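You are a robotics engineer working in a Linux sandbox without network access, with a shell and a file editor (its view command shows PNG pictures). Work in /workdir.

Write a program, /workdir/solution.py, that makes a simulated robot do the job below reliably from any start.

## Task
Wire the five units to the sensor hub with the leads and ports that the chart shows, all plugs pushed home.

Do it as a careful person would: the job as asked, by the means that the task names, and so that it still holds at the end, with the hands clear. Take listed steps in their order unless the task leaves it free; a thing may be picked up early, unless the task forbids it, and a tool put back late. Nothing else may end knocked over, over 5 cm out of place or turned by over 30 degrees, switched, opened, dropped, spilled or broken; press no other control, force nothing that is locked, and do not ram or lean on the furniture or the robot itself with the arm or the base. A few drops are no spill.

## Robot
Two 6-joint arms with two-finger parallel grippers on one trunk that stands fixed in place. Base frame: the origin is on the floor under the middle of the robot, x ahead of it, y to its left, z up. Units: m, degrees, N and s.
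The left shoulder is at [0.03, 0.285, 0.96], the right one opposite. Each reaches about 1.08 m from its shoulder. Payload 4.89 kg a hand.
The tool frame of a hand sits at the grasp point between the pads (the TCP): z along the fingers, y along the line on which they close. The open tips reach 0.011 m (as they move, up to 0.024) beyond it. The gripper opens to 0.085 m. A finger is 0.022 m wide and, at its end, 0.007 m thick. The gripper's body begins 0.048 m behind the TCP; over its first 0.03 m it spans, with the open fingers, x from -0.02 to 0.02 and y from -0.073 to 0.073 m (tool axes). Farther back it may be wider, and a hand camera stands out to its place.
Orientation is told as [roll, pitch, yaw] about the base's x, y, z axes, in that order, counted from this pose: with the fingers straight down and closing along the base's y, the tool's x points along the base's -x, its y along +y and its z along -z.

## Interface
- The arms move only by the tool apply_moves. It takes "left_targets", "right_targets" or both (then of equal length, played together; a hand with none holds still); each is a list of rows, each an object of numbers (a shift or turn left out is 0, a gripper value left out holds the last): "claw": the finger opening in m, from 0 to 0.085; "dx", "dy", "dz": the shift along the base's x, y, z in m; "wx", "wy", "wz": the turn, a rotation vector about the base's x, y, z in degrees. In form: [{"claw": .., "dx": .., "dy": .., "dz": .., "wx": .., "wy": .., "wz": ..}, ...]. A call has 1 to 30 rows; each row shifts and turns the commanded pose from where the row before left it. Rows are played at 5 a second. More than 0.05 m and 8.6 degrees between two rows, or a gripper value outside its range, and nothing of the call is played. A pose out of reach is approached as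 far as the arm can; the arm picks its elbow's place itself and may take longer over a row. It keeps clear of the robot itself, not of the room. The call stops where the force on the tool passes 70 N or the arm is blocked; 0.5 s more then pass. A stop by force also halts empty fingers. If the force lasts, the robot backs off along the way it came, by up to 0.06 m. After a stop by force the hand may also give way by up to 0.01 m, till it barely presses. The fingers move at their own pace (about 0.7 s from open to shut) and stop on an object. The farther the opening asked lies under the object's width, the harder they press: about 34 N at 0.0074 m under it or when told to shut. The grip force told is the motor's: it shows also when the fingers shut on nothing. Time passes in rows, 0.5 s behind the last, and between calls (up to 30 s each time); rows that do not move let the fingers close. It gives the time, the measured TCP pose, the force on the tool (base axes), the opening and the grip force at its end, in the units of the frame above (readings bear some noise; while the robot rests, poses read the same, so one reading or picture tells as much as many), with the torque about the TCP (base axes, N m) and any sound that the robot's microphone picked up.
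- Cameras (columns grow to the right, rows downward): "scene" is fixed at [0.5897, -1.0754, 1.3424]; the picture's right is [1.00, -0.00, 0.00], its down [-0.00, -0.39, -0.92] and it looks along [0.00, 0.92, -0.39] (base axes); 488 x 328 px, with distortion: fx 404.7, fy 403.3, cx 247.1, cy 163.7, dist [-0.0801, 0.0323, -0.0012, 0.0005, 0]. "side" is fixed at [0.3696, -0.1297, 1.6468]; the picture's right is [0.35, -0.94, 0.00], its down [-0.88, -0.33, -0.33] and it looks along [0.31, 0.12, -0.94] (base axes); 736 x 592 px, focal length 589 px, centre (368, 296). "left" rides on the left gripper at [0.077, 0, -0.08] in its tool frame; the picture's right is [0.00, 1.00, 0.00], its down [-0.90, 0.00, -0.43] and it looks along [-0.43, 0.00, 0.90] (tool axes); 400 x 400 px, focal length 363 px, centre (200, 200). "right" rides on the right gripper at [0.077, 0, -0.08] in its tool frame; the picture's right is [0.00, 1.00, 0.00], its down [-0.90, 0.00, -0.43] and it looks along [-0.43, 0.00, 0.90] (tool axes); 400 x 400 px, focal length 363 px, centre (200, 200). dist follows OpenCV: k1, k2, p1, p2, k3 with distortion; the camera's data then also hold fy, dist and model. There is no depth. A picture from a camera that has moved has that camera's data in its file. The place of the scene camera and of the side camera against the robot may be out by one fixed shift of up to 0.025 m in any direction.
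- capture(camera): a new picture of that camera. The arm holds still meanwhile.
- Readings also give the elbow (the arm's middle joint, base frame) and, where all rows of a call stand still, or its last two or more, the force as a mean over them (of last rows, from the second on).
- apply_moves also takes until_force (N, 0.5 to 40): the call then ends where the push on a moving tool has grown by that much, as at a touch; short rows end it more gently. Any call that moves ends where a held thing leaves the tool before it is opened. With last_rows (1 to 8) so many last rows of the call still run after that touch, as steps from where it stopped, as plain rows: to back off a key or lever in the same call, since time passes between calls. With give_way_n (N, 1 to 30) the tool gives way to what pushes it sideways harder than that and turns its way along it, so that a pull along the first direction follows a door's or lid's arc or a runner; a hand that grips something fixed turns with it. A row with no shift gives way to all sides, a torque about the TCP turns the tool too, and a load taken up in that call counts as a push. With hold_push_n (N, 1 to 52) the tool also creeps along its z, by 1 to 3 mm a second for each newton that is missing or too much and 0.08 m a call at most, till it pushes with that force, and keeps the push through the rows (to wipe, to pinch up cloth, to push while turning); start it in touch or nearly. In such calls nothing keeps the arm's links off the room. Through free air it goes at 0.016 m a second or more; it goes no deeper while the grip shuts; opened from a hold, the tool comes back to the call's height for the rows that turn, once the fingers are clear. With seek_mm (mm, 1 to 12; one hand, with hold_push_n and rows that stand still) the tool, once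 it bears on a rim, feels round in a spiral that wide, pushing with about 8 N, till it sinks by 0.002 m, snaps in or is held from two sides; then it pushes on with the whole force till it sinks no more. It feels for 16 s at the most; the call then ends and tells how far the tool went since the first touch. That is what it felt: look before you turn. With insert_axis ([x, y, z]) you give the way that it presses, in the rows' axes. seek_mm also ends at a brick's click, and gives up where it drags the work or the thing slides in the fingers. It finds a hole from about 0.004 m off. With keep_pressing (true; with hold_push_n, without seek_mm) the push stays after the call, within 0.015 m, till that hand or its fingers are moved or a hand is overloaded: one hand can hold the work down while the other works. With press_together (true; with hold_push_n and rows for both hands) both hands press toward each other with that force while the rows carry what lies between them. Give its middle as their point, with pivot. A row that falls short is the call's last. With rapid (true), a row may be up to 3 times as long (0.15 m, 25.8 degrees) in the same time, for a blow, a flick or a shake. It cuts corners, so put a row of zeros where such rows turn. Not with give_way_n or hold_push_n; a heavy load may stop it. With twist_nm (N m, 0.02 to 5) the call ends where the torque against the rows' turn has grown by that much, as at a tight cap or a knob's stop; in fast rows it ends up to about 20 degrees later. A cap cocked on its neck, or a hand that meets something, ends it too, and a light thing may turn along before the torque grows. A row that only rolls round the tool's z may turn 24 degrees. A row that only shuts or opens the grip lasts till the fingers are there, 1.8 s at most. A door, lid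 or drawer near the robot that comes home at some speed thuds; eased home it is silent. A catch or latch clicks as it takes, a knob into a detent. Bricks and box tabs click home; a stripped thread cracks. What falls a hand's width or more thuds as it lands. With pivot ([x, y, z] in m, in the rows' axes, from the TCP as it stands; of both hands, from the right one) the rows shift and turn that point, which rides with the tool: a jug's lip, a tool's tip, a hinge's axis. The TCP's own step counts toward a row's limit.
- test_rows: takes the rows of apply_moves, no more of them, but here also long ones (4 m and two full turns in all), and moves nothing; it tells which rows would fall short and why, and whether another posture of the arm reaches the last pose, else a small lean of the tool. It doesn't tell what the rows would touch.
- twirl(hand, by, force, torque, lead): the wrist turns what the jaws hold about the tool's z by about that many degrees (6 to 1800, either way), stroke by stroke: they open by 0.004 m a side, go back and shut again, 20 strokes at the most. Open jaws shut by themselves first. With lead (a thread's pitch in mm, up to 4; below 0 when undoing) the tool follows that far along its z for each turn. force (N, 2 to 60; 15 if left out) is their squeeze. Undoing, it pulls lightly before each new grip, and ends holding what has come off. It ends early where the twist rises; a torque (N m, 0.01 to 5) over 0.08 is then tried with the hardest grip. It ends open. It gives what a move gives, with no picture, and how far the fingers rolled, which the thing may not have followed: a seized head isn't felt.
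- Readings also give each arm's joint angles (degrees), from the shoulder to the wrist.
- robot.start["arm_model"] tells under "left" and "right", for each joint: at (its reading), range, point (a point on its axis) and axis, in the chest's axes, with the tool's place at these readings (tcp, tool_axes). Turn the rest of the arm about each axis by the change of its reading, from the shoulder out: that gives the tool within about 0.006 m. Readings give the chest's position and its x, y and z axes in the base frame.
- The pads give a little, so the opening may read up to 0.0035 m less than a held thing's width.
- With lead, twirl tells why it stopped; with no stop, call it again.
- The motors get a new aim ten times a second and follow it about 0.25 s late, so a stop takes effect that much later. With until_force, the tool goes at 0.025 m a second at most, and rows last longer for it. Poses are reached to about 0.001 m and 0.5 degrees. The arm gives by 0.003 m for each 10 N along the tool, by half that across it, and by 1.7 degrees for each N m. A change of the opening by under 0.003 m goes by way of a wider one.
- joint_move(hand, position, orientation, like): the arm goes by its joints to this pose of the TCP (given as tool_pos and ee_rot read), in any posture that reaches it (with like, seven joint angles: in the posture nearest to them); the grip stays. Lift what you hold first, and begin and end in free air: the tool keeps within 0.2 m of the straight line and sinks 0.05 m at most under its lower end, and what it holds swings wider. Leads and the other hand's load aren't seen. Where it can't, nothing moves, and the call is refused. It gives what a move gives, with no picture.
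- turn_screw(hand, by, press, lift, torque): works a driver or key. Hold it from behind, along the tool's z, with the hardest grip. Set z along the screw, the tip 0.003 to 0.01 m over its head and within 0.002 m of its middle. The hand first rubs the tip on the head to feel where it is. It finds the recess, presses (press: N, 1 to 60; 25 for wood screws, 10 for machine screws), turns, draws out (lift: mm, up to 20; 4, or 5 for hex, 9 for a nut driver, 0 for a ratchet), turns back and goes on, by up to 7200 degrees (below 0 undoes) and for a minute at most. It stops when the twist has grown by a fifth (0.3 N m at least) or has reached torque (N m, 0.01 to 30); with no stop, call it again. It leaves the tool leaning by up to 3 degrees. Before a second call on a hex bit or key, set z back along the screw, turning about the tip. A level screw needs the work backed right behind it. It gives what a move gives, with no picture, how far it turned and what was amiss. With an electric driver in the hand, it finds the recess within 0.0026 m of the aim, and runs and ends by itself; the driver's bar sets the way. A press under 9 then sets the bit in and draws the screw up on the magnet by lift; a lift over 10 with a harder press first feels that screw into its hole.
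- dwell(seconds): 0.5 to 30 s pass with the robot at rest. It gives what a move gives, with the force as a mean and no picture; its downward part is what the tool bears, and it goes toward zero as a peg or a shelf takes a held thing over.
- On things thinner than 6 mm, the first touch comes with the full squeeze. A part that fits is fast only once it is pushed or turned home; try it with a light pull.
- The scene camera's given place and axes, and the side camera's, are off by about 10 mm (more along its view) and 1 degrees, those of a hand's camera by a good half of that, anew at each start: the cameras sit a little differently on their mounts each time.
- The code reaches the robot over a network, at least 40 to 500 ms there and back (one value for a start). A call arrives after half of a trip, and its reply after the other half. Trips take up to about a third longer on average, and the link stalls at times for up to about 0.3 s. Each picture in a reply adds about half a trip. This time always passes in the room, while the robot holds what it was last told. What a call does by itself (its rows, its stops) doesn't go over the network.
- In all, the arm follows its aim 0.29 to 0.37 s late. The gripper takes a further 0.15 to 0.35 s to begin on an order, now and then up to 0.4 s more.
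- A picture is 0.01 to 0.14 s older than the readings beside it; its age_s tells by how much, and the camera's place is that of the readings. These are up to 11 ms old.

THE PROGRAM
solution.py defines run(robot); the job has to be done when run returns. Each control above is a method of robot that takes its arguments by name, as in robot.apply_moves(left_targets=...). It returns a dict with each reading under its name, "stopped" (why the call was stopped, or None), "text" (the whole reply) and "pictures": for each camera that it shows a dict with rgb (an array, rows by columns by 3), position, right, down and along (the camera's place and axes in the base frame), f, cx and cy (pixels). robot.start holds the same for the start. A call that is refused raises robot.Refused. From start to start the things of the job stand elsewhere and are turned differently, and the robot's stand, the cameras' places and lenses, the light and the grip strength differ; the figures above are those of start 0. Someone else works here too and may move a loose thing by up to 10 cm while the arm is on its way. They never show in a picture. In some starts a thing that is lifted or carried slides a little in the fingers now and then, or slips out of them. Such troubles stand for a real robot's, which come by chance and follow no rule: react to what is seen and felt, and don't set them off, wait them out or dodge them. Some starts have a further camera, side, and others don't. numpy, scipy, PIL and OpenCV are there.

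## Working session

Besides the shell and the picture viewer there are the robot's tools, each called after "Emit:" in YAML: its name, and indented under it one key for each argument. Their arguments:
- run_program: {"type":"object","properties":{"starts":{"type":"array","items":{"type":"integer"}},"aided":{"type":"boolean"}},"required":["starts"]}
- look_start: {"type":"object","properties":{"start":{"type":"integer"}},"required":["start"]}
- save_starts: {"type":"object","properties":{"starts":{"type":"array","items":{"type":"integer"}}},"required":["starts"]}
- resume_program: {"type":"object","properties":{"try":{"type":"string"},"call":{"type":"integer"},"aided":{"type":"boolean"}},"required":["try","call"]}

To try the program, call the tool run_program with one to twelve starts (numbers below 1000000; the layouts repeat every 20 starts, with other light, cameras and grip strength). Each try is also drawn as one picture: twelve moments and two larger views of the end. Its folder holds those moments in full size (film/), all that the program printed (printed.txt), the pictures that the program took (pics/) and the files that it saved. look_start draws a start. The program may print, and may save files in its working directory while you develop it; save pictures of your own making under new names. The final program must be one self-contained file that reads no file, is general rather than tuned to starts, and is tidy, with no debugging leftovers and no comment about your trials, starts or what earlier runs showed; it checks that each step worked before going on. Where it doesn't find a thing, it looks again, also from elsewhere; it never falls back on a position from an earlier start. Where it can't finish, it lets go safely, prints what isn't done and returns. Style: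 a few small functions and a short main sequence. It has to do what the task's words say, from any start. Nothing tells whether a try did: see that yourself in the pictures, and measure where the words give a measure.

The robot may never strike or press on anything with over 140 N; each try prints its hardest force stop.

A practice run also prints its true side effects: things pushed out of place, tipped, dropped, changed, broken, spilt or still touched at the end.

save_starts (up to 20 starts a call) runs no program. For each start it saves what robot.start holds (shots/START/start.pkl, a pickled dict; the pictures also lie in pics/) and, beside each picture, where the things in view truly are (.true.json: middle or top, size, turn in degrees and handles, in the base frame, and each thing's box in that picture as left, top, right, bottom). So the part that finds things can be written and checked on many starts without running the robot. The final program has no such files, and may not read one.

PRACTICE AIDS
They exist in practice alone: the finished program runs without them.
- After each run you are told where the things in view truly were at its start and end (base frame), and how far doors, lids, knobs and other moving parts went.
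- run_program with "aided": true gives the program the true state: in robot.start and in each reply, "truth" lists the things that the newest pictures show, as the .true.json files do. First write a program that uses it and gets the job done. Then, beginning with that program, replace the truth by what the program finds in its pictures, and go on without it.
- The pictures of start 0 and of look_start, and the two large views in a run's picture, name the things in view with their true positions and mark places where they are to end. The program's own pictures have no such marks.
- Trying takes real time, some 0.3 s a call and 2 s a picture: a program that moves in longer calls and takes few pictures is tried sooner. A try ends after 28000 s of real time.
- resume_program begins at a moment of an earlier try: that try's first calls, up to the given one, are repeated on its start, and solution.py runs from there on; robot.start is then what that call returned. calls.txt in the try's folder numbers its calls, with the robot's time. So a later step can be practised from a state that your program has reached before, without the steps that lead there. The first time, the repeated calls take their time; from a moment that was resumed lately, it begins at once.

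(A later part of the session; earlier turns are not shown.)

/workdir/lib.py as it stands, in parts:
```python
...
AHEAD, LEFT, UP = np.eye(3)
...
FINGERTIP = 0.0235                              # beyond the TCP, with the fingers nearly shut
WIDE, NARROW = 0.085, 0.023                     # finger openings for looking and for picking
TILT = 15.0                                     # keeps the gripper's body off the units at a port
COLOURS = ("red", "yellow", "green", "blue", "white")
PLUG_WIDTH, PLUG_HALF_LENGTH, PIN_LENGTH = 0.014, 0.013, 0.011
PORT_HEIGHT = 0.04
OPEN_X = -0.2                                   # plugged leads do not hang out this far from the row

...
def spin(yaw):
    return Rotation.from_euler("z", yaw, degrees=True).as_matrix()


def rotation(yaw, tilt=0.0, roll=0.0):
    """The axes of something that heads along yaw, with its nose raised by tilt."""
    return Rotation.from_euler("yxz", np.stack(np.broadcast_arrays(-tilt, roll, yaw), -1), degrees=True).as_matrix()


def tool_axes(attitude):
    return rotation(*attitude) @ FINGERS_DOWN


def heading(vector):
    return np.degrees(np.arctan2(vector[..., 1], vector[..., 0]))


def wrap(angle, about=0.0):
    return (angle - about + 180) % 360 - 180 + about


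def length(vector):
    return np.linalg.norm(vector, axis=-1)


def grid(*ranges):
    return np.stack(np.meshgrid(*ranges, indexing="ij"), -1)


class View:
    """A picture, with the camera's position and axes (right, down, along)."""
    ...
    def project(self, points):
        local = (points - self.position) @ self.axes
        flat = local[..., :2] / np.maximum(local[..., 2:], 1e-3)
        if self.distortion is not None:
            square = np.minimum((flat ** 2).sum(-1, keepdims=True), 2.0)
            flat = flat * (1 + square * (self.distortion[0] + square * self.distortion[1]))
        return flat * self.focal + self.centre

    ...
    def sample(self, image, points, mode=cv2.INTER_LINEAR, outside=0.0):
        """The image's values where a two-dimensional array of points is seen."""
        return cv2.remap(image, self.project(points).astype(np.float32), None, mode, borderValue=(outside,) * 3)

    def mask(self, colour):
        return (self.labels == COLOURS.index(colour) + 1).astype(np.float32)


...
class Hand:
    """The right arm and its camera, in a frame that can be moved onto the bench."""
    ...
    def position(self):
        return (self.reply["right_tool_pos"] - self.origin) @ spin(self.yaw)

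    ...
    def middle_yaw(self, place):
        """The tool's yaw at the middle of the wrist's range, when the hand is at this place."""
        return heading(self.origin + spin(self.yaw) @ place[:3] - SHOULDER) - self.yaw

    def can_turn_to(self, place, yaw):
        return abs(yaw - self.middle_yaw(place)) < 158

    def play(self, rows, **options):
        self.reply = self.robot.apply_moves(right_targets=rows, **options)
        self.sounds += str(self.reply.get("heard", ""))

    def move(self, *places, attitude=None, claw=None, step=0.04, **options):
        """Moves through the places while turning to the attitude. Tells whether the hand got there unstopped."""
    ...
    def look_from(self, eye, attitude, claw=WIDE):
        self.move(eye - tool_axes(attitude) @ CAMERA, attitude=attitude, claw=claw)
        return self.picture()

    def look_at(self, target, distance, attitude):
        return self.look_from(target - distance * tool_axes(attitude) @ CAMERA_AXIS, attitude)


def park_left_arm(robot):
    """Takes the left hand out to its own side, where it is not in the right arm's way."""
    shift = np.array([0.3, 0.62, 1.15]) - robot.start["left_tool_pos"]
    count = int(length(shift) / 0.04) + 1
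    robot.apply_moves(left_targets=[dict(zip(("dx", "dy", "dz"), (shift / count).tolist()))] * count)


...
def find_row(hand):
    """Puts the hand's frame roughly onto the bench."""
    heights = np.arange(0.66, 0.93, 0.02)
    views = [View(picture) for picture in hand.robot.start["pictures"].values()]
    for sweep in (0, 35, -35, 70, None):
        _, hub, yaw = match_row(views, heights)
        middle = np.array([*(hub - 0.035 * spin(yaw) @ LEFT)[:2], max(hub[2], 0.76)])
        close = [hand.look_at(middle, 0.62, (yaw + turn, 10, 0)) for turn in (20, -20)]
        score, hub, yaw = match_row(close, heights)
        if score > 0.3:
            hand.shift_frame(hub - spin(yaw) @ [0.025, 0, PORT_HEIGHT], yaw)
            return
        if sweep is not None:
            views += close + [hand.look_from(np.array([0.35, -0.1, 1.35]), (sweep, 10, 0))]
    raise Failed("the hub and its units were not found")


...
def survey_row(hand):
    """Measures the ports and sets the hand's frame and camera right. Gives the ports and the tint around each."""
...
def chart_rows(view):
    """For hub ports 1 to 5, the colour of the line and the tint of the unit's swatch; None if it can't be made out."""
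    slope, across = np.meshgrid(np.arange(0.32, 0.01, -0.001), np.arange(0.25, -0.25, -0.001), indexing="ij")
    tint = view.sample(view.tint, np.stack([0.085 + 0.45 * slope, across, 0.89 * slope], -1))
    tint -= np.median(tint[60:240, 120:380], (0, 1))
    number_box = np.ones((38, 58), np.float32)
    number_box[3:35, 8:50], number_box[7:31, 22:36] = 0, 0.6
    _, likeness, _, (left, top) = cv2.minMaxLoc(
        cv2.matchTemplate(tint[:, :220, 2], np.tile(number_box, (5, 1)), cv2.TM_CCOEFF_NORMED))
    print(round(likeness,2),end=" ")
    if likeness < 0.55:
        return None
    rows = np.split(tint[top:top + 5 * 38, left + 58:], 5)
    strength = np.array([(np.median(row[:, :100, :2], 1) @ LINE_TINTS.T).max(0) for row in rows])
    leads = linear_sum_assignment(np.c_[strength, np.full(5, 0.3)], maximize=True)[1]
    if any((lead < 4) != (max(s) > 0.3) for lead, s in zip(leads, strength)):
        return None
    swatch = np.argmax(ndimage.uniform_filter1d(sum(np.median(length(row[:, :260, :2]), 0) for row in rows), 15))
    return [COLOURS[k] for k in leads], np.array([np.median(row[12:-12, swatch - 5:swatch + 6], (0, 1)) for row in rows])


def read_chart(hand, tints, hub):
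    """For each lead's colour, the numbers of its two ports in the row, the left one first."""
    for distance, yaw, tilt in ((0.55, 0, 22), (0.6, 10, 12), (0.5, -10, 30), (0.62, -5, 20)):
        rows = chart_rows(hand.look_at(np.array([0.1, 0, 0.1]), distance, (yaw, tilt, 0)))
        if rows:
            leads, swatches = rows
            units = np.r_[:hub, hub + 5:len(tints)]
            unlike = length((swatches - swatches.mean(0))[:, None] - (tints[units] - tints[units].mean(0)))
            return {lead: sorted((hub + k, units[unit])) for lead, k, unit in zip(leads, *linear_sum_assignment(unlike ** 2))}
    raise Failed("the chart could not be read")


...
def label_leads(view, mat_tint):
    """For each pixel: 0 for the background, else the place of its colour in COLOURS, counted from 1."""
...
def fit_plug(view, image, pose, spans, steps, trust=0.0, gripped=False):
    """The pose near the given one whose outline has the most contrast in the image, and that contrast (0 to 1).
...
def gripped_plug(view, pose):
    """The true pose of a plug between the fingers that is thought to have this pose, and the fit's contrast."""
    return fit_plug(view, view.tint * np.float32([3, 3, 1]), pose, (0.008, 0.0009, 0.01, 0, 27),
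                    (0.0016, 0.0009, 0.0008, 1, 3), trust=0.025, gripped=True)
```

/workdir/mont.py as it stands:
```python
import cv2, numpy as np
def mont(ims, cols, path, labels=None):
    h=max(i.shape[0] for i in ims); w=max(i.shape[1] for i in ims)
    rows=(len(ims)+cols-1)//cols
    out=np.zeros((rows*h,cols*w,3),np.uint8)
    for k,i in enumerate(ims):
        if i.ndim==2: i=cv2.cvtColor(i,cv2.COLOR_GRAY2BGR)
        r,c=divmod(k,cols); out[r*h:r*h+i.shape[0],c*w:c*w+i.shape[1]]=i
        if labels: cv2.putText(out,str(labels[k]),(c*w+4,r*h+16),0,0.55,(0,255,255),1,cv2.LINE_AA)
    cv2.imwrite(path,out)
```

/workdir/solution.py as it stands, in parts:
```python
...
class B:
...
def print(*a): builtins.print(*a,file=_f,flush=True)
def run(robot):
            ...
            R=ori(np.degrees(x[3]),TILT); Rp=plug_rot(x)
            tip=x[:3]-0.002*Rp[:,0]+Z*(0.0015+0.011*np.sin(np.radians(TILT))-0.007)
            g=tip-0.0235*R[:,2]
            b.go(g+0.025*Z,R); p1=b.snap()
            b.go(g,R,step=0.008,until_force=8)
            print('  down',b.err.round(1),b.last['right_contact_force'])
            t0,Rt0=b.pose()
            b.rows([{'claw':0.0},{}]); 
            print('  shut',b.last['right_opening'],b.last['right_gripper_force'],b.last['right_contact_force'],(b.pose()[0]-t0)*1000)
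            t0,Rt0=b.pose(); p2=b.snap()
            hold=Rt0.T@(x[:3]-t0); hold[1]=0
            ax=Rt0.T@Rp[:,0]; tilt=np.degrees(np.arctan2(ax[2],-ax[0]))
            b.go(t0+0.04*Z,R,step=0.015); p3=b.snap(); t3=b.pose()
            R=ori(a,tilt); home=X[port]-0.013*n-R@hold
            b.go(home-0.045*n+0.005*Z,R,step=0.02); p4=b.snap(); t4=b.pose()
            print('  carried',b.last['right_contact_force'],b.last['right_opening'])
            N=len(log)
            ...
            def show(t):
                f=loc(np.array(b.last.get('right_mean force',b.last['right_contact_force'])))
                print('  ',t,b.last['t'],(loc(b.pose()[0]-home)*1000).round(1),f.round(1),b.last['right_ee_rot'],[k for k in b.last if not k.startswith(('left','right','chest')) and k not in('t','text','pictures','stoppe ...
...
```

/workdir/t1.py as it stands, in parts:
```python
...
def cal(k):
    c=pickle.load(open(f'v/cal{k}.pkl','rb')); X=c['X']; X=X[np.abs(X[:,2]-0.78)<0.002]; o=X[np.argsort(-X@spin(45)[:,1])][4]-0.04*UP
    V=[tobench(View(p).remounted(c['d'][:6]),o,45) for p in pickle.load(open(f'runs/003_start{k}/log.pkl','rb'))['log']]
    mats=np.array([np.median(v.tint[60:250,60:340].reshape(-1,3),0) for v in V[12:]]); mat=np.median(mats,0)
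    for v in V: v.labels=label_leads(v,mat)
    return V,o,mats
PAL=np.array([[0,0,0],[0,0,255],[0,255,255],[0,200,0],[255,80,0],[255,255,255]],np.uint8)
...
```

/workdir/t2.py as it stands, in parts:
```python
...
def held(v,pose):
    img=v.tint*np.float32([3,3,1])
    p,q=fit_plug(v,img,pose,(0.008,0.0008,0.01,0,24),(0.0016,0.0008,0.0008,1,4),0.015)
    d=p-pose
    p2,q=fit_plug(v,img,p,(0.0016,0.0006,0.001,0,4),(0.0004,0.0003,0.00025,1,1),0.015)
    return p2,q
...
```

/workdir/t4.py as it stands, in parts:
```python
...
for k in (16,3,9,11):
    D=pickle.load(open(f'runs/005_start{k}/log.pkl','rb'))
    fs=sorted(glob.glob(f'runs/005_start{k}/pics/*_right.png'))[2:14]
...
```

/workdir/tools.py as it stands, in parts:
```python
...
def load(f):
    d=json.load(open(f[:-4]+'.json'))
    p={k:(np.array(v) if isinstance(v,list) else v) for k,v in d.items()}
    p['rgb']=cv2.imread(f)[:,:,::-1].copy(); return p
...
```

```bash
cd /workdir && python3 - <<'E'
s=open('src/b_hand.py').read()
s=s.replace("if likeness < 0.55:","if likeness < 0.5:")
s=s.replace("close = [hand.look_at(middle, 0.62, (yaw + turn, 10, 0)) for turn in (20, -20)]","close = [hand.look_at(middle, 0.62, (yaw + turn, tilt, 0)) for turn, tilt in ((10, 0), (-10, 25))]")
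s=s.replace("if score > 0.3:","if score > 0.2:")
open('src/b_hand.py','w').write(s)
E
cat >> src/c_see.py <<'E'


def labels_around(view, place, yaw, along, across):
    """The labels on a patch of level ground that is laid out along yaw about a place."""
    patch = grid(np.arange(*along, 0.001), np.arange(-across, across + 1e-6, 0.001), [0])[:, :, 0]
    return view.sample(view.labels, place[:3] + patch @ spin(yaw).T, cv2.INTER_NEAREST), np.abs(patch[..., 1])


def clutter(view, colour, place, yaw, along, width, opening):
    """The area (mm2) of leads that lie where the fingers come down beside a thing of this width, or across it."""
    labels, aside = labels_around(view, place, yaw, along, opening / 2 + 0.009)
    foreign = (labels != COLOURS.index(colour) + 1) & (labels != 5)     # highlights on the thing itself look white
    return ((labels > 0) & (foreign | (aside > width / 2 + 0.003))).sum()


def still_there(view, colour, place, yaw):
    labels, _ = labels_around(view, place, yaw, (-0.008, 0.008), 0.003)
    return (labels == COLOURS.index(colour) + 1).any(1).mean() > 0.5


class Bench:
    """What is known of the workplace: the ports, the chart's wiring, the mat, and which ports are filled."""

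    def __init__(self, hand):
        self.hand, self.filled, self.last_seen = hand, set(), {}
        find_row(hand)
        self.ports, tints, hub = survey_row(hand)
        self.wiring = read_chart(hand, tints, hub)
        views = [hand.look_from(*self.vantage(y)) for y in (0.13, -0.2)]
        self.measure_mat(views)
        for view in views:
            view.labels = label_leads(view, self.mat_tint)
        for colour in self.wiring:
            spots = np.concatenate([self.spots(view, view.mask(colour)) for view in views])
            self.last_seen[colour] = spots.mean(0) if len(spots) else np.zeros(3)

    def measure_mat(self, views):
        """Finds the mat's tint and its corners."""
        xs, ys = np.arange(-0.4, 0, 0.004), np.arange(-0.5, 0.45, 0.004)
        ground = grid(xs, ys, [0])[:, :, 0]
        tints = np.array([view.sample(view.tint, ground, outside=np.nan) for view in views])
        middle = (xs[:, None] > -0.25) & (np.abs(ys) < 0.2)
        self.mat_tint = np.nanmedian(tints[:, middle], (0, 1))
        mat = (length((tints - self.mat_tint)[..., :2]) < 0.055).any(0)
        xs, ys = xs[mat[:, np.abs(ys) < 0.2].mean(1) > 0.5], ys[mat[xs > -0.25].mean(0) > 0.5]
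        self.corners = np.array([[xs.min(), ys.min()], [0, ys.max()]])

    def margin(self, places):
        """How far places lie inside the mat's edges and the row."""
        return np.minimum(places[..., :2] - self.corners[0], self.corners[1] - places[..., :2]).min(-1)

    def home(self, port):
        """The pose of a plug that is pushed home in a port."""
        return np.r_[self.ports[port] - PLUG_HALF_LENGTH * AHEAD, 0, 0]

    def missing(self, colour):
        return [port for port in self.wiring[colour] if port not in self.filled]

    def vantage(self, y):
        return np.array([-0.23, y, 0.45]), (0, -10, 0)

    def picture(self, *pose):
        """A labelled picture, from the given camera place, attitude and finger opening, or from where the hand is."""
        view = self.hand.look_from(*pose) if pose else self.hand.picture()
        view.labels = label_leads(view, self.mat_tint)
        return view

    def look_down(self, place, yaw):
        """A picture from straight above, in which what is over a place hides it, however high it hangs."""
        return self.picture(np.array([*place[:2], 0.34]), (yaw, -6, 0), NARROW)

    def spots(self, view, mask):
        """The places just above the mat that these pixels show."""
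        rays = view.rays(np.argwhere(mask)[:, ::-1])
        places = view.position + rays * (0.003 - view.position[2]) / rays[:, 2:]
        return places[self.margin(places) > 0.006]

    def others(self, view, colour):
        """A search tree of the places where the other leads lie."""
        return cKDTree(np.r_[self.spots(view, (view.labels > 0) & (view.mask(colour) == 0)), [[1, 0, 0]]])

    def loose_plugs(self, view, colour):
        """The poses of this colour's plugs that lie on the mat, the best fit first."""
        ground = grid(*[np.arange(low, high, 0.002) for low, high in self.corners.T], [0.008])[:, :, 0]
        bulk = ndimage.gaussian_filter(view.sample(view.mask(colour), ground), 2.5)
        places = ground[(bulk > 0.55) & (bulk == ndimage.maximum_filter(bulk, 9)) & (self.margin(ground) > 0.004)]
        fits = [lying_plug(view, colour, place, range(0, 360, 30)) for place in places[:12]]
        taken = [self.home(port) for port in self.wiring[colour] if port in self.filled]
        plugs = []
        for pose, quality in sorted(fits, key=lambda fit: -fit[1]):
            if quality > 0.55 and all(length(view.project(pose[:3]) - view.project(p[:3])) > 10 for p in taken + plugs):
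                plugs.append(pose)
        return plugs

    def search(self, colour):
        """Looks over the mat till this lead's loose plugs are in view. Gives the best view and those plugs."""
        found = []
        for y in (None, None, 0.13, -0.2):
            view = self.picture(*self.vantage(self.last_seen[colour][1] if y is None else y))
            found.append((view, self.loose_plugs(view, colour)))
            spots = self.spots(view, view.mask(colour))
            if len(spots) > 100:
                self.last_seen[colour] = spots.mean(0)
            if len(found[-1][1]) >= len(self.missing(colour)):
                break
        return max(found, key=lambda pair: (len(pair[1]), len(self.spots(pair[0], pair[0].mask(colour)))))

    def cable_grips(self, view, colour):
        """Where the fingers can take this lead's cable alone, as rows of (x, y, z, yaw)."""
        spots, grips = self.spots(view, view.mask(colour)), []
        for near in cKDTree(spots).query_ball_point(spots[::4], 0.011):
            middle = spots[near].mean(0)
            spread, axes = np.linalg.eigh((spots[near] - middle).T @ (spots[near] - middle) / len(near))
            yaw = heading(axes[:, 2])
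            if (spread[2] > 0.005 ** 2 and self.margin(middle) > 0.016 and clears_row(middle, (wrap(2 * yaw) / 2, 0, 0))
                    and clutter(view, colour, middle, yaw, (-0.013, 0.014), 0.008, SLIT) < 3):
                grips.append([*middle, yaw])
        return np.reshape(grips, (-1, 4))
E
cat > src/d_act.py <<'E'


# ---------------------------------------------------------------- handling leads and plugs

GRIPPER = np.array([(x, side * y, z) for side in (-1, 1) for x, y, z in [
    (-0.011, 0.02, 0), (0.011, 0.02, 0), (-0.022, 0.073, -0.07), (0.022, 0.073, -0.07),
    (-0.04, 0.06, -0.12), (0.11, 0.045, -0.1)]])        # outer corners, from between the fingertips


def clears_row(tips, attitude):
    return (tips + GRIPPER @ tool_axes(attitude).T)[:, 0].max() < -0.003


def tool_place(tips, attitude):
    """Where the TCP is when the point between the fingertips is at this place."""
    return tips - FINGERTIP * tool_axes(attitude)[:, 2]


def hover(bench, colour, place, tool, attitude, opening):
    """Brings the hand over the tool place, and tells whether the thing to be gripped is still at its place."""
    hand = bench.hand
    above = np.array([*tool[:2], max(hand.position[2], tool[2] + 0.05)])
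    arrived = hand.move(above, tool + 0.05 * UP, attitude=attitude, claw=opening)
    return arrived and still_there(bench.picture(), colour, place, attitude[0])


def let_go(hand):
    """Opens the fingers just enough, and takes them straight up."""
    hand.grip(NARROW)
    hand.move(hand.position + 0.07 * UP, step=0.02)


def open_place(bench, view, colour, plugs):
    """Where loose plugs had best lie, moved as one: the place of their middle and the turn about it."""
    middle, facing = plugs[:, :3].mean(0), heading((rotation(plugs[:, 3]) @ AHEAD).sum(0))
    goals = grid(OPEN_X + np.arange(-0.03, 0.05, 0.01), middle[1] + np.arange(-0.2, 0.2, 0.01), [middle[2]],
                 np.arange(-120, 121, 10)).reshape(-1, 4)
    missing = bench.missing(colour)
    turns = goals[:, 3] - wrap(facing, untwisted_yaw(bench, colour))
    places = goals[:, None, :3] + (plugs[:, :3] - middle) @ rotation(turns).transpose(0, 2, 1)
    travel = middle - goals[:, :3]
    costs = [np.maximum(0.06 - bench.others(view, colour).query(places)[0], 0).max(1) / 0.012,
             np.maximum(0.05 - bench.margin(places), 0).max(1) / 0.003,
             np.abs(places[..., 0] - OPEN_X).max(1) / 0.025, length(travel) / 0.12]
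    if len(missing) == 2:       # the plugs trail behind the hand, and one of them should end before its port
        costs += [length(travel - length(travel)[:, None] * (rotation(goals[:, 3]) @ AHEAD)) / 0.02, goals[:, 3] / 50,
                  np.minimum(np.abs(places[..., 1].max(1) - bench.ports[missing[0], 1]),
                             np.abs(places[..., 1].min(1) - bench.ports[missing[1], 1]) + 0.03) / 0.06]
    else:                       # the cable has to reach, curling toward the empty port
        span = goals[:, :3] - bench.ports[sum(bench.wiring[colour]) - missing[0]]
        costs += [np.maximum(length(span) - 0.225, 0) / 0.005,
                  (goals[:, 3] - wrap(heading(span), 1.5 * untwisted_yaw(bench, colour)) / 2) / 25]
    best = np.argmin(np.square(costs).sum(0))
    return goals[best, :3], turns[best]


def untwisted_yaw(bench, colour):
    """The middle of the yaws from which a loose plug is turned to the row without looping its cable."""
    left, right = bench.wiring[colour]
    return 120 * ((right in bench.filled) - (left in bench.filled))


def take_cable(bench, colour, grip, yaw):
    """Pinches the cable where it lies, and tells whether it is between the fingers."""
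    hand, attitude = bench.hand, (yaw, 0, 0)
    down = tool_place(grip[:3] * [1, 1, 0], attitude)
    if not hover(bench, colour, grip, down, attitude, SLIT):
        return False
    hand.move(down + 0.006 * UP, step=0.005, until_force=4)
    if not hand.reply["stopped"]:
        hand.move(down - 0.002 * UP, step=0.0015, until_force=3)
    if hand.position[2] - down[2] > 0.002:
        return False
    hand.move(hand.position + 0.0005 * UP)
    hand.grip(0.0)
    return 0.001 < hand.opening < 0.007


def pull_out(bench, view, colour, plugs):
    """Drags a lead by its cable so that its loose plugs come to lie in the open."""
    hand, plugs = bench.hand, np.array(plugs)
    middle = plugs[:, :3].mean(0)
    goal, turn = open_place(bench, view, colour, plugs)
    turn = np.clip(turn, -120, 120)

    def best_grip(view, near=None):
        grips = bench.cable_grips(view, colour)
        reach = length(grips[:, None, :3] - plugs[:, :3]).min(1)
        costs = -reach if len(bench.missing(colour)) == 2 else reach
        if near is not None:
            costs = np.where(length(grips[:, :3] - near[:3]) < 0.04, costs, np.inf)
        return grips[np.argmin(costs)] if np.isfinite(costs).any() else None

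    def tool_yaw(grip, about):
        return wrap(2 * grip[3], 2 * about) / 2

    rough = best_grip(view)
    if rough is None:
        return
    yaw = tool_yaw(rough, hand.middle_yaw(rough) - turn / 2)
    grip = best_grip(bench.look_down(rough, yaw), rough)
    if grip is None:
        return
    yaw = tool_yaw(grip, yaw)
    if take_cable(bench, colour, grip, yaw):
        start = hand.position + 0.012 * UP
        end = np.array([*(goal + spin(turn) @ (grip[:3] - middle))[:2], start[2]])
        hand.move(start, step=0.006)
        hand.move(end, attitude=(yaw + turn, 0, 0), step=0.015)
        bench.last_seen[colour] = goal
    let_go(hand)


class Hold:
    """How a plug sits between the fingers: its middle in the tool frame, and the tool's tilt at which it is level."""

    def __init__(self, hand, pose):
        self.hand = hand
        self.update(pose)

    def update(self, pose):
        self.offset = (pose[:3] - self.hand.position) @ tool_axes(self.hand.attitude)
        self.level_tilt = self.hand.attitude[1] - pose[4]

    def pose(self):
        yaw, tilt, _ = attitude = self.hand.attitude
        return np.r_[self.hand.position + tool_axes(attitude) @ self.offset, yaw, tilt - self.level_tilt]

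    def carry(self, *places, yaw=0.0, **options):
        """Takes the plug's middle through these places. Tells whether it got there and is still held."""
        attitude = (yaw, np.clip(self.level_tilt, TILT - 6, TILT + 15), 0)
        self.hand.move(*(np.array(places) - tool_axes(attitude) @ self.offset), attitude=attitude, **options)
        return not self.hand.reply["stopped"] and holds_plug(self.hand)

    def recheck(self):
        """Looks how the plug sits by now. Tells whether it can be pushed home like that."""
        expected = self.pose()
        seen, contrast = gripped_plug(self.hand.picture(), expected)
        if abs(seen[4] - expected[4]) < 6:
            seen[4] = expected[4]
        self.update(seen)
        ahead, _, above = (seen[:3] - self.hand.position - FINGERTIP * tool_axes(self.hand.attitude)[:, 2]) @ rotation(*seen[3:])
        return contrast > 0.45 and abs(self.level_tilt - TILT - 4) < 15 and -0.001 < ahead < 0.012 and -0.003 < above < 0.014


def holds_plug(hand):
    return abs(hand.opening - PLUG_WIDTH) < 0.002


def take_plug(bench, colour, pose):
    """Grips a plug from above. Gives the hold, or None if the plug was not there or the way down was blocked."""
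    hand, attitude = bench.hand, (pose[3], TILT, 0)
    down = tool_place(pose[:3] + spin(pose[3]) @ [-0.004, 0, -0.0027], attitude)
    if hover(bench, colour, pose, down, attitude, NARROW):
        if hand.move(down, attitude=attitude, step=0.005, until_force=5) and hand.position[2] - down[2] < 0.002:
            hand.grip(PLUG_WIDTH - 0.0075)
            if holds_plug(hand):
                hold = Hold(hand, pose)
                hold.offset[1] = 0
                return hold
    let_go(hand)
    return None


def push_home(hold, home):
    """Pushes the held plug into its port, feeling for the hole if need be. Tells whether it went all the way."""
    hand = hold.hand
    hand.sounds = hand.sounds.replace("snap", "")
    hand.move(hand.position + (home[0] + 0.008 - hold.pose()[0]) * AHEAD, step=0.004, until_force=17)
    if "snap" not in hand.sounds and holds_plug(hand):
        hand.play([{}] * 5, hold_push_n=17, seek_mm=4, insert_axis=(spin(hand.yaw) @ AHEAD).tolist())
        hand.move(hand.position - 0.0001 * length(hand.force) * AHEAD)
    return "snap" in hand.sounds and home[0] - hold.pose()[0] < 0.004


def insert(bench, hold, port):
    """Takes the held plug to a port and pushes it home. Tells whether that worked."""
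    home = bench.home(port)
    before = home[:3] - (PIN_LENGTH + 0.005) * AHEAD
    if not hold.carry(np.array([-0.055, home[1], CARRY_HEIGHT]), step=0.02):
        return False
    for _ in range(3):
        if not (hold.carry(before - 0.008 * AHEAD, step=0.01) and hold.recheck() and hold.carry(before, step=0.004)):
            return False
        if push_home(hold, home):
            return True
    return False


def connect(bench, colour, rough, port):
    """Picks a loose plug up and plugs it into a port. Gives False if it lies so that it can't be picked up."""
    hand = bench.hand
    yaw = wrap(rough[3], untwisted_yaw(bench, colour))
    if not (hand.can_turn_to(rough, yaw) and clears_row(rough[:3], (yaw, TILT, 0))):
        return False
    view = bench.look_down(rough, yaw)
    pose, quality = lying_plug(view, colour, rough, [yaw])
    if quality < 0.5:
        return True
    if clutter(view, colour, pose, pose[3], (-0.026, 0.02), PLUG_WIDTH, NARROW) > 8:
        return False
    hold = take_plug(bench, colour, pose)
    if hold:
        above = np.array([*pose[:2], CARRY_HEIGHT])
        if hold.carry(above, yaw=pose[3], step=0.02) and insert(bench, hold, port):
            bench.filled.add(port)
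        elif holds_plug(hand):
            hold.carry(hold.pose()[:3] - 0.02 * AHEAD, yaw=hold.pose()[3], step=0.01)
            hold.carry(above, yaw=pose[3], step=0.02)
            hold.carry(pose[:3] + 0.002 * UP, yaw=pose[3], step=0.005, until_force=4)
        let_go(hand)
    return True


def in_the_open(bench, view, colour, plugs):
    places = np.array(plugs)[:, :3]
    return places[:, 0].max() < OPEN_X + 0.035 and bench.others(view, colour).query(places)[0].min() > 0.035


def pairings(bench, colour, plugs):
    """Which loose plug may go to which empty port next, the choice that least disturbs the other plug first."""
    ports, plugs = bench.missing(colour), sorted(plugs, key=lambda plug: -plug[1])
    if len(plugs) < 2 or len(ports) < 2:
        return [(plugs[0], ports[0])]
    spans = [length(bench.ports[ports[k]] - plugs[1 - k][:3]) for k in (0, 1)]
    return list(zip(plugs, ports))[::1 if spans[0] < spans[1] + 0.04 else -1]


def wire_lead(bench, colour):
    """Plugs both ends of a lead in. It is first drawn into the open, away from leads that could get caught."""
    pulls = 0
    for _ in range(10):
        if "pop" in bench.hand.sounds:
            inspect_ports(bench)
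        missing = bench.missing(colour)
        if not missing:
            return
        view, plugs = bench.search(colour)
        plugs = plugs[:len(missing)]
        if not plugs:
            return
        crowded = len(missing) == 2 and pulls < 2 and not in_the_open(bench, view, colour, plugs)
        if crowded or not any(connect(bench, colour, plug, port) for plug, port in pairings(bench, colour, plugs)):
            pull_out(bench, view, colour, plugs)
            pulls += 1


def seating(view, home):
    """How far a plug stands out from its home in a port, and the contrast of that fit."""
    pose, contrast = fit_plug(view, view.tint * np.float32([3, 3, 1]), home - [0.004, 0, 0, 0, 0],
                              (0.006, 0.0009, 0, 0, 0), (0.0006, 0.0009, 1, 1, 1))
    return home[0] - pose[0], contrast


def inspect_ports(bench):
    """Looks at every port that should be filled, and notes which of them are."""
    bench.hand.sounds, views = "", {}
    for colour, ports in bench.wiring.items():
        for port in ports:
            station = round(bench.ports[port, 1] / 0.12)
            if station not in views:
                views[station] = bench.picture(np.array([-0.14, 0.12 * station, 0.27]), (0, 5, 0))
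    for colour, ports in bench.wiring.items():
        for port in set(ports) & bench.filled:
            view, home = views[round(bench.ports[port, 1] / 0.12)], bench.home(port)
            gap, contrast = seating(view, home)
            if gap > 0.003 or contrast < 0.4:
                bench.filled.discard(port)


def lead_order(bench):
    """From left to right, but first the leads that lie near the front edge, where they could be dragged off."""
    return sorted(bench.wiring, key=lambda colour: (bench.last_seen[colour][0] > OPEN_X - 0.005, bench.wiring[colour]))


def run(robot):
    hand = Hand(robot)
    try:
        park_left_arm(robot)
        bench = Bench(hand)
        for _ in range(3):
            for colour in lead_order(bench):
                wire_lead(bench, colour)
            inspect_ports(bench)
            undone = [colour for colour in bench.wiring if bench.missing(colour)]
            if not undone:
                return
        print("Not done: these leads are not plugged in at both ends:", ", ".join(undone))
    except (Failed, robot.Refused) as reason:
        let_go(hand)
        print("Not done: the wiring is unfinished, since", reason)
E
python3 - <<'E'
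s=open('/workdir/src/a_core.py').read()
s=s.replace("WIDE, NARROW = 0.085, 0.023                     # finger openings for looking and for picking","WIDE, NARROW, SLIT = 0.085, 0.023, 0.016        # finger openings for looking, for a plug and for a cable")
s=s.replace("PORT_HEIGHT = 0.04\n","PORT_HEIGHT, CARRY_HEIGHT = 0.04, 0.08\n")
open('/workdir/src/a_core.py','w').write(s)
E
cat > src/z_dev.py <<'E'


# ==== development logging only
import pickle as _pk, traceback as _tb, time as _time
np.set_printoptions(precision=4, suppress=True, linewidth=200, floatmode='maxprec')
_f = open('log.txt', 'w'); _S = dict(n=0, depth=0, hand=None, views=[], bench=None)
def _log(*a): print('  ' * _S['depth'] + ' '.join(str(x) for x in a), file=_f, flush=True)
def _fmt(x):
    if isinstance(x, View): return f"V{getattr(x, 'n', '')}"
    if isinstance(x, (Bench, Hand, Hold)) or callable(x): return type(x).__name__[0]
    if isinstance(x, np.ndarray): return str(np.round(x.astype(float), 4).tolist()) if x.size < 16 else f'arr{x.shape}'
    if isinstance(x, (float, np.floating)): return f'{x:.4g}'
    if isinstance(x, (list, tuple)): return '(' + ' '.join(_fmt(y) for y in x) + ')'
    return str(x)
def _wrap(owner, name, enter=True, args=True):
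    f = owner[name] if isinstance(owner, dict) else getattr(owner, name)
    def g(*a, **k):
        A = ' '.join(_fmt(x) for x in a) if args else ''
        if enter: _log(f"[{_S['hand'].reply['t']:.0f}s c{_S['n']}] {name}", A); _S['depth'] += 1
        try: r = f(*a, **k)
        finally: _S['depth'] -= enter
        _log('=' if enter else f'{name} {A} =', _fmt(r)); return r
    if isinstance(owner, dict): owner[name] = g
    else: setattr(owner, name, g)
_G = globals()
for _n in 'wire_lead connect pull_out take_cable take_plug insert push_home inspect_ports'.split(): _wrap(_G, _n)
for _n in 'open_place still_there in_the_open seating gripped_plug lead_order match_row'.split(): _wrap(_G, _n, False)
for _n in 'read_chart'.split(): _wrap(_G, _n, False, False)
_wrap(Bench, 'search', False); _wrap(Hold, 'recheck', False)
_cl = clutter
def clutter(*a):
    r = _cl(*a)
    if a[5] == PLUG_WIDTH: _log('clutter', _fmt(a[:4]), r)
    return r
_lp = lying_plug
def lying_plug(*a):
    r = _lp(*a); _log('lying', _fmt(a[0]), _fmt(r)); return r
_pic = Hand.picture
def _picture(self):
    v = _pic(self); v.n = _S['n']
    _S['views'].append(dict(n=v.n, position=v.position, axes=v.axes, focal=v.focal, centre=v.centre, tool=self.position, att=self.attitude, frame=(self.origin, self.yaw), t=self.reply['t']))
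    return v
Hand.picture = _picture
_mv = Hand.move
def _move(self, *p, **k):
    ok = _mv(self, *p, **k); r = self.reply
    if self.position[2] < 0.13 and self.yaw or not ok:
        _log(f"mv c{_S['n']} to", _fmt(p[-1]), 'err', np.round((self.position - p[-1]) * 1000, 1), 'att', np.round(self.attitude, 1), 'F', np.round(self.force, 1), 'op', self.opening, r.get('heard', ''), (r['stopped'] or '')[:90])
    return ok
Hand.move = _move
_gr = Hand.grip
def _grip(self, o):
    _gr(self, o); r = self.reply; _log(f"grip c{_S['n']}", round(o, 4), '->', self.opening, r['right_gripper_force'], 'F', np.round(self.force, 1), r.get('heard', ''), (r['stopped'] or '')[:90])
Hand.grip = _grip
_hi = Hand.__init__
def _hinit(self, robot): _hi(self, robot); _S['hand'] = self
Hand.__init__ = _hinit
_bi = Bench.__init__
def _binit(self, hand):
    _S['bench'] = self; _bi(self, hand)
    _log('frame', hand.origin, hand.yaw, 'mount', hand.mount_error, 'ports', self.ports.T * 1000, 'mat', self.mat_tint, self.corners.ravel(), self.last_seen)
Bench.__init__ = _binit
class _Robot:
    def __init__(s, r): s.r = r; s.start = r.start; s.Refused = r.Refused
    def __getattr__(s, name):
        def g(**k):
            _S['n'] += 1; r = getattr(s.r, name)(**k)
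            if 'seek_mm' in k: _log('seek', r.get('heard', ''), r['stopped'], r['text'][-200:].replace('\n', ' '))
            elif r.get('heard') and name != 'capture' and r['heard'] != 'snap': _log('HEARD', r['heard'], f"c{_S['n']}")
            return r
        return g
_run = run
def run(robot):
    try: _run(_Robot(robot))
    except Exception: _log(_tb.format_exc()); print('CRASH', _tb.format_exc()[-300:])
    b = _S['bench']; _log('END', _S['hand'].reply['t'], _S['n'], b and b.filled)
    _pk.dump(dict(views=_S['views'], bench=b and {k: v for k, v in vars(b).items() if k != 'hand'}, origin=_S['hand'].origin, yaw=_S['hand'].yaw), open('log.pkl', 'wb'))
E
cat > build.sh <<'E'
#!/bin/sh
# usage: build.sh [dev]
cd /workdir; cat src/a_core.py src/b_hand.py src/c_see.py src/d_act.py > lib.py
if [ "$1" = dev ]; then cat lib.py src/z_dev.py > solution.py; else cp lib.py solution.py; fi
E
chmod +x build.sh; ./build.sh dev; python3 -m pyflakes lib.py 2>/dev/null; python3 -c "import lib"; wc -l lib.py
```

```text
864 lib.py
```

```bash
cd /workdir && cat > t6.py <<'E'
from t1 import *
class FH:
    def middle_yaw(s,p): return -25
ims=[]
for k in [0,4,6,7,8,13,17,18]:
    V,o,_=cal(k); b=Bench.__new__(Bench); b.filled=set(); b.last_seen={}; b.hand=FH()
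    b.ports=np.c_[np.zeros(10),-np.array([-220,-145,-72,-36,0,36,72,145,220,295])/1000,np.full(10,.04)]
    b.wiring=dict(green=[0,3],red=[1,5],yellow=[2,7],blue=[4,8],white=[6,9])
    b.measure_mat(V[12:15]); print(k,b.corners.ravel(),b.mat_tint)
    s=0.0015; G=grid(np.arange(0.0,-0.42,-s),np.arange(0.32,-0.40,-s),[0.003])[:,:,0]
    im=np.max([v.sample(v.rgb,G) for v in V[12:15]],0)[:,:,::-1].copy()
    px=lambda p:(int((0.32-p[1])/s),int(-p[0]/s))
    for c,vi in zip(b.wiring,(14,14,13,12,12)):
        v=V[vi]; t0=time.time(); P=b.loose_plugs(v,c); t1=time.time(); g=b.cable_grips(v,c); t2=time.time()
        if not P: print(c,'none'); continue
        P=np.array(P); goal,turn=open_place(b,v,c,P)
        print(' ',c,len(P),len(g),in_the_open(b,v,c,P),goal,round(turn),'t',round(t1-t0,1),round(t2-t1,1),round(time.time()-t2,1))
        col=tuple(map(int,PAL[COLOURS.index(c)+1]))
        for q in g: cv2.circle(im,px(q),1,(255,0,255),-1)
        m=P[:,:3].mean(0)
        for p in P:
            e=goal+spin(turn)@(p[:3]-m); cv2.line(im,px(p),px(e),(0,0,0),1); cv2.arrowedLine(im,px(e-spin(p[3]+turn)@[.013,0,0]),px(e+spin(p[3]+turn)@[.02,0,0]),col,2,tipLength=.4)
    ims.append(im)
mont(ims,3,'v/a.png')
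for k in (16,3,9,11):
    D=pickle.load(open(f'runs/005_start{k}/log.pkl','rb')); out=[]
    for l in D['log']:
        v=View(l['pics'][0]); v.labels=label_leads(v,D['mat']); x=l['x']
        out.append(round((labels_around(v,x,np.degrees(x[3]),(-0.008,0.008),0.003)[0]==COLOURS.index(l['colour'])+1).any(1).mean(),2))
    print(k,out)
E
python3 t6.py
```

```text
0 [-0.308 -0.364  0.     0.288] [-0.0366 -0.1191  5.1218]
  green 2 183 False [-0.2     0.1983  0.007 ] 4 t 0.6 0.3 0.1
  red 2 165 False [-0.2    0.104  0.007] -26 t 0.5 0.4 0.1
  yellow 2 182 False [-0.17   -0.0148  0.007 ] 5 t 0.6 0.4 0.1
  blue 2 198 False [-0.2    -0.1489  0.007 ] 43 t 0.5 0.3 0.1
  white 2 253 False [-0.2    -0.2678  0.007 ] -11 t 0.6 0.4 0.1
4 [-0.308 -0.364  0.     0.288] [-0.0681 -0.1385  5.0805]
  green 2 210 False [-0.2     0.1745  0.007 ] 13 t 0.5 0.3 0.1
  red 2 180 False [-0.2     0.0985  0.007 ] -32 t 0.6 0.4 0.1
  yellow 2 174 False [-0.18   -0.0595  0.007 ] 24 t 0.6 0.3 0.1
  blue 2 195 False [-0.2    -0.1222  0.007 ] -41 t 0.6 0.3 0.1
  white 2 179 False [-0.2    -0.2628  0.007 ] 19 t 0.6 0.3 0.1
6 [-0.308 -0.364  0.     0.288] [-0.1078 -0.0695  5.1088]
  green 2 238 False [-0.2     0.2058  0.007 ] 3 t 0.4 0.3 0.1
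  red 2 277 False [-0.2     0.0794  0.007 ] 6 t 0.6 0.4 0.1
  yellow 2 249 False [-0.2   -0.031  0.007] -19 t 0.6 0.3 0.1
  blue 2 170 False [-0.2     0.0308  0.007 ] -64 t 0.6 0.2 0.1
  white 2 249 False [-0.2    -0.2934  0.007 ] 68 t 0.6 0.3 0.1
7 [-0.308 -0.364  0.     0.288] [-0.0419 -0.1744  5.1905]
  green 2 185 False [-0.2     0.1933  0.007 ] 22 t 0.6 0.3 0.2
  red 2 211 False [-0.2     0.1134  0.007 ] -34 t 0.6 0.3 0.1
  yellow 2 197 False [-0.2    -0.2023  0.007 ] 64 t 0.6 0.4 0.1
  blue 2 274 False [-0.2    -0.1805  0.007 ] 32 t 0.6 0.4 0.1
  white 2 220 False [-0.2    -0.2756  0.007 ] -26 t 0.6 0.4 0.1
8 [-0.308 -0.364  0.     0.288] [-0.0788 -0.0464  5.1758]
  green 2 132 False [-0.2    0.185  0.007] -68 t 0.4 0.2 0.1
  red 2 123 False [-0.2    0.217  0.007] -52 t 0.4 0.2 0.1
  yellow 2 224 False [-0.2    -0.0371  0.007 ] 37 t 0.4 0.3 0.1
  blue 2 225 False [-0.2   -0.138  0.007] -17 t 0.4 0.2 0.1
  white 2 187 True [-0.2    -0.2695  0.007 ] 20 t 0.4 0.3 0.1
13 [-0.308 -0.364  0.     0.288] [-0.0355 -0.1264  5.0866]
  green 2 173 False [-0.2     0.2138  0.007 ] -74 t 0.3 0.3 0.2
  red 2 54 False [-0.2     0.0078  0.007 ] 65 t 0.5 0.3 0.1
  yellow 2 220 False [-0.2     0.0068  0.007 ] -42 t 0.6 0.4 0.1
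  blue 2 278 False [-0.2    -0.2067  0.007 ] 5 t 0.6 0.4 0.1
  white 2 240 False [-0.16   -0.2817  0.007 ] -23 t 0.6 0.4 0.1
17 [-0.308 -0.364  0.     0.288] [-0.0796 -0.1115  5.3282]
  green 2 208 False [-0.2     0.1953  0.007 ] 17 t 0.4 0.2 0.1
  red 2 127 False [-0.2     0.0902  0.007 ] -41 t 0.4 0.2 0.1
  yellow 2 143 False [-0.2     0.1079  0.007 ] -80 t 0.3 0.2 0.1
  blue 2 189 False [-0.16   -0.1665  0.007 ] 8 t 0.3 0.2 0.1
  white 2 322 False [-0.2    -0.2747  0.007 ] 16 t 0.4 0.3 0.1
18 [-0.308 -0.364  0.     0.288] [-0.153  -0.0256  5.1758]
  green 2 138 False [-0.2     0.1605  0.007 ] -50 t 0.4 0.2 0.1
  red 2 99 False [-0.2     0.2009  0.007 ] -60 t 0.4 0.2 0.1
  yellow 2 108 False [-0.22  -0.166  0.007] 58 t 0.3 0.2 0.1
  blue 2 167 False [-0.2    -0.1447  0.007 ] 26 t 0.3 0.2 0.1
  white 2 282 False [-0.2    -0.2599  0.007 ] -8 t 0.4 0.4 0.1
16 [np.float64(1.0), np.float64(1.0), np.float64(1.0), np.float64(1.0), np.float64(1.0), np.float64(1.0), np.float64(1.0), np.float64(1.0), np.float64(1.0), np.float64(1.0)]
3 [np.float64(1.0), np.float64(1.0), np.float64(1.0), np.float64(1.0), np.float64(1.0), np.float64(1.0), np.float64(0.88), np.float64(1.0), np.float64(1.0), np.float64(1.0)]
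9 [np.float64(1.0), np.float64(0.81), np.float64(0.94), np.float64(1.0), np.float64(1.0), np.float64(1.0), np.float64(1.0), np.float64(1.0), np.float64(1.0), np.float64(1.0)]
11 [np.float64(1.0), np.float64(0.44), np.float64(1.0), np.float64(1.0), np.float64(1.0), np.float64(1.0), np.float64(1.0), np.float64(1.0), np.float64(1.0), np.float64(1.0)]
```

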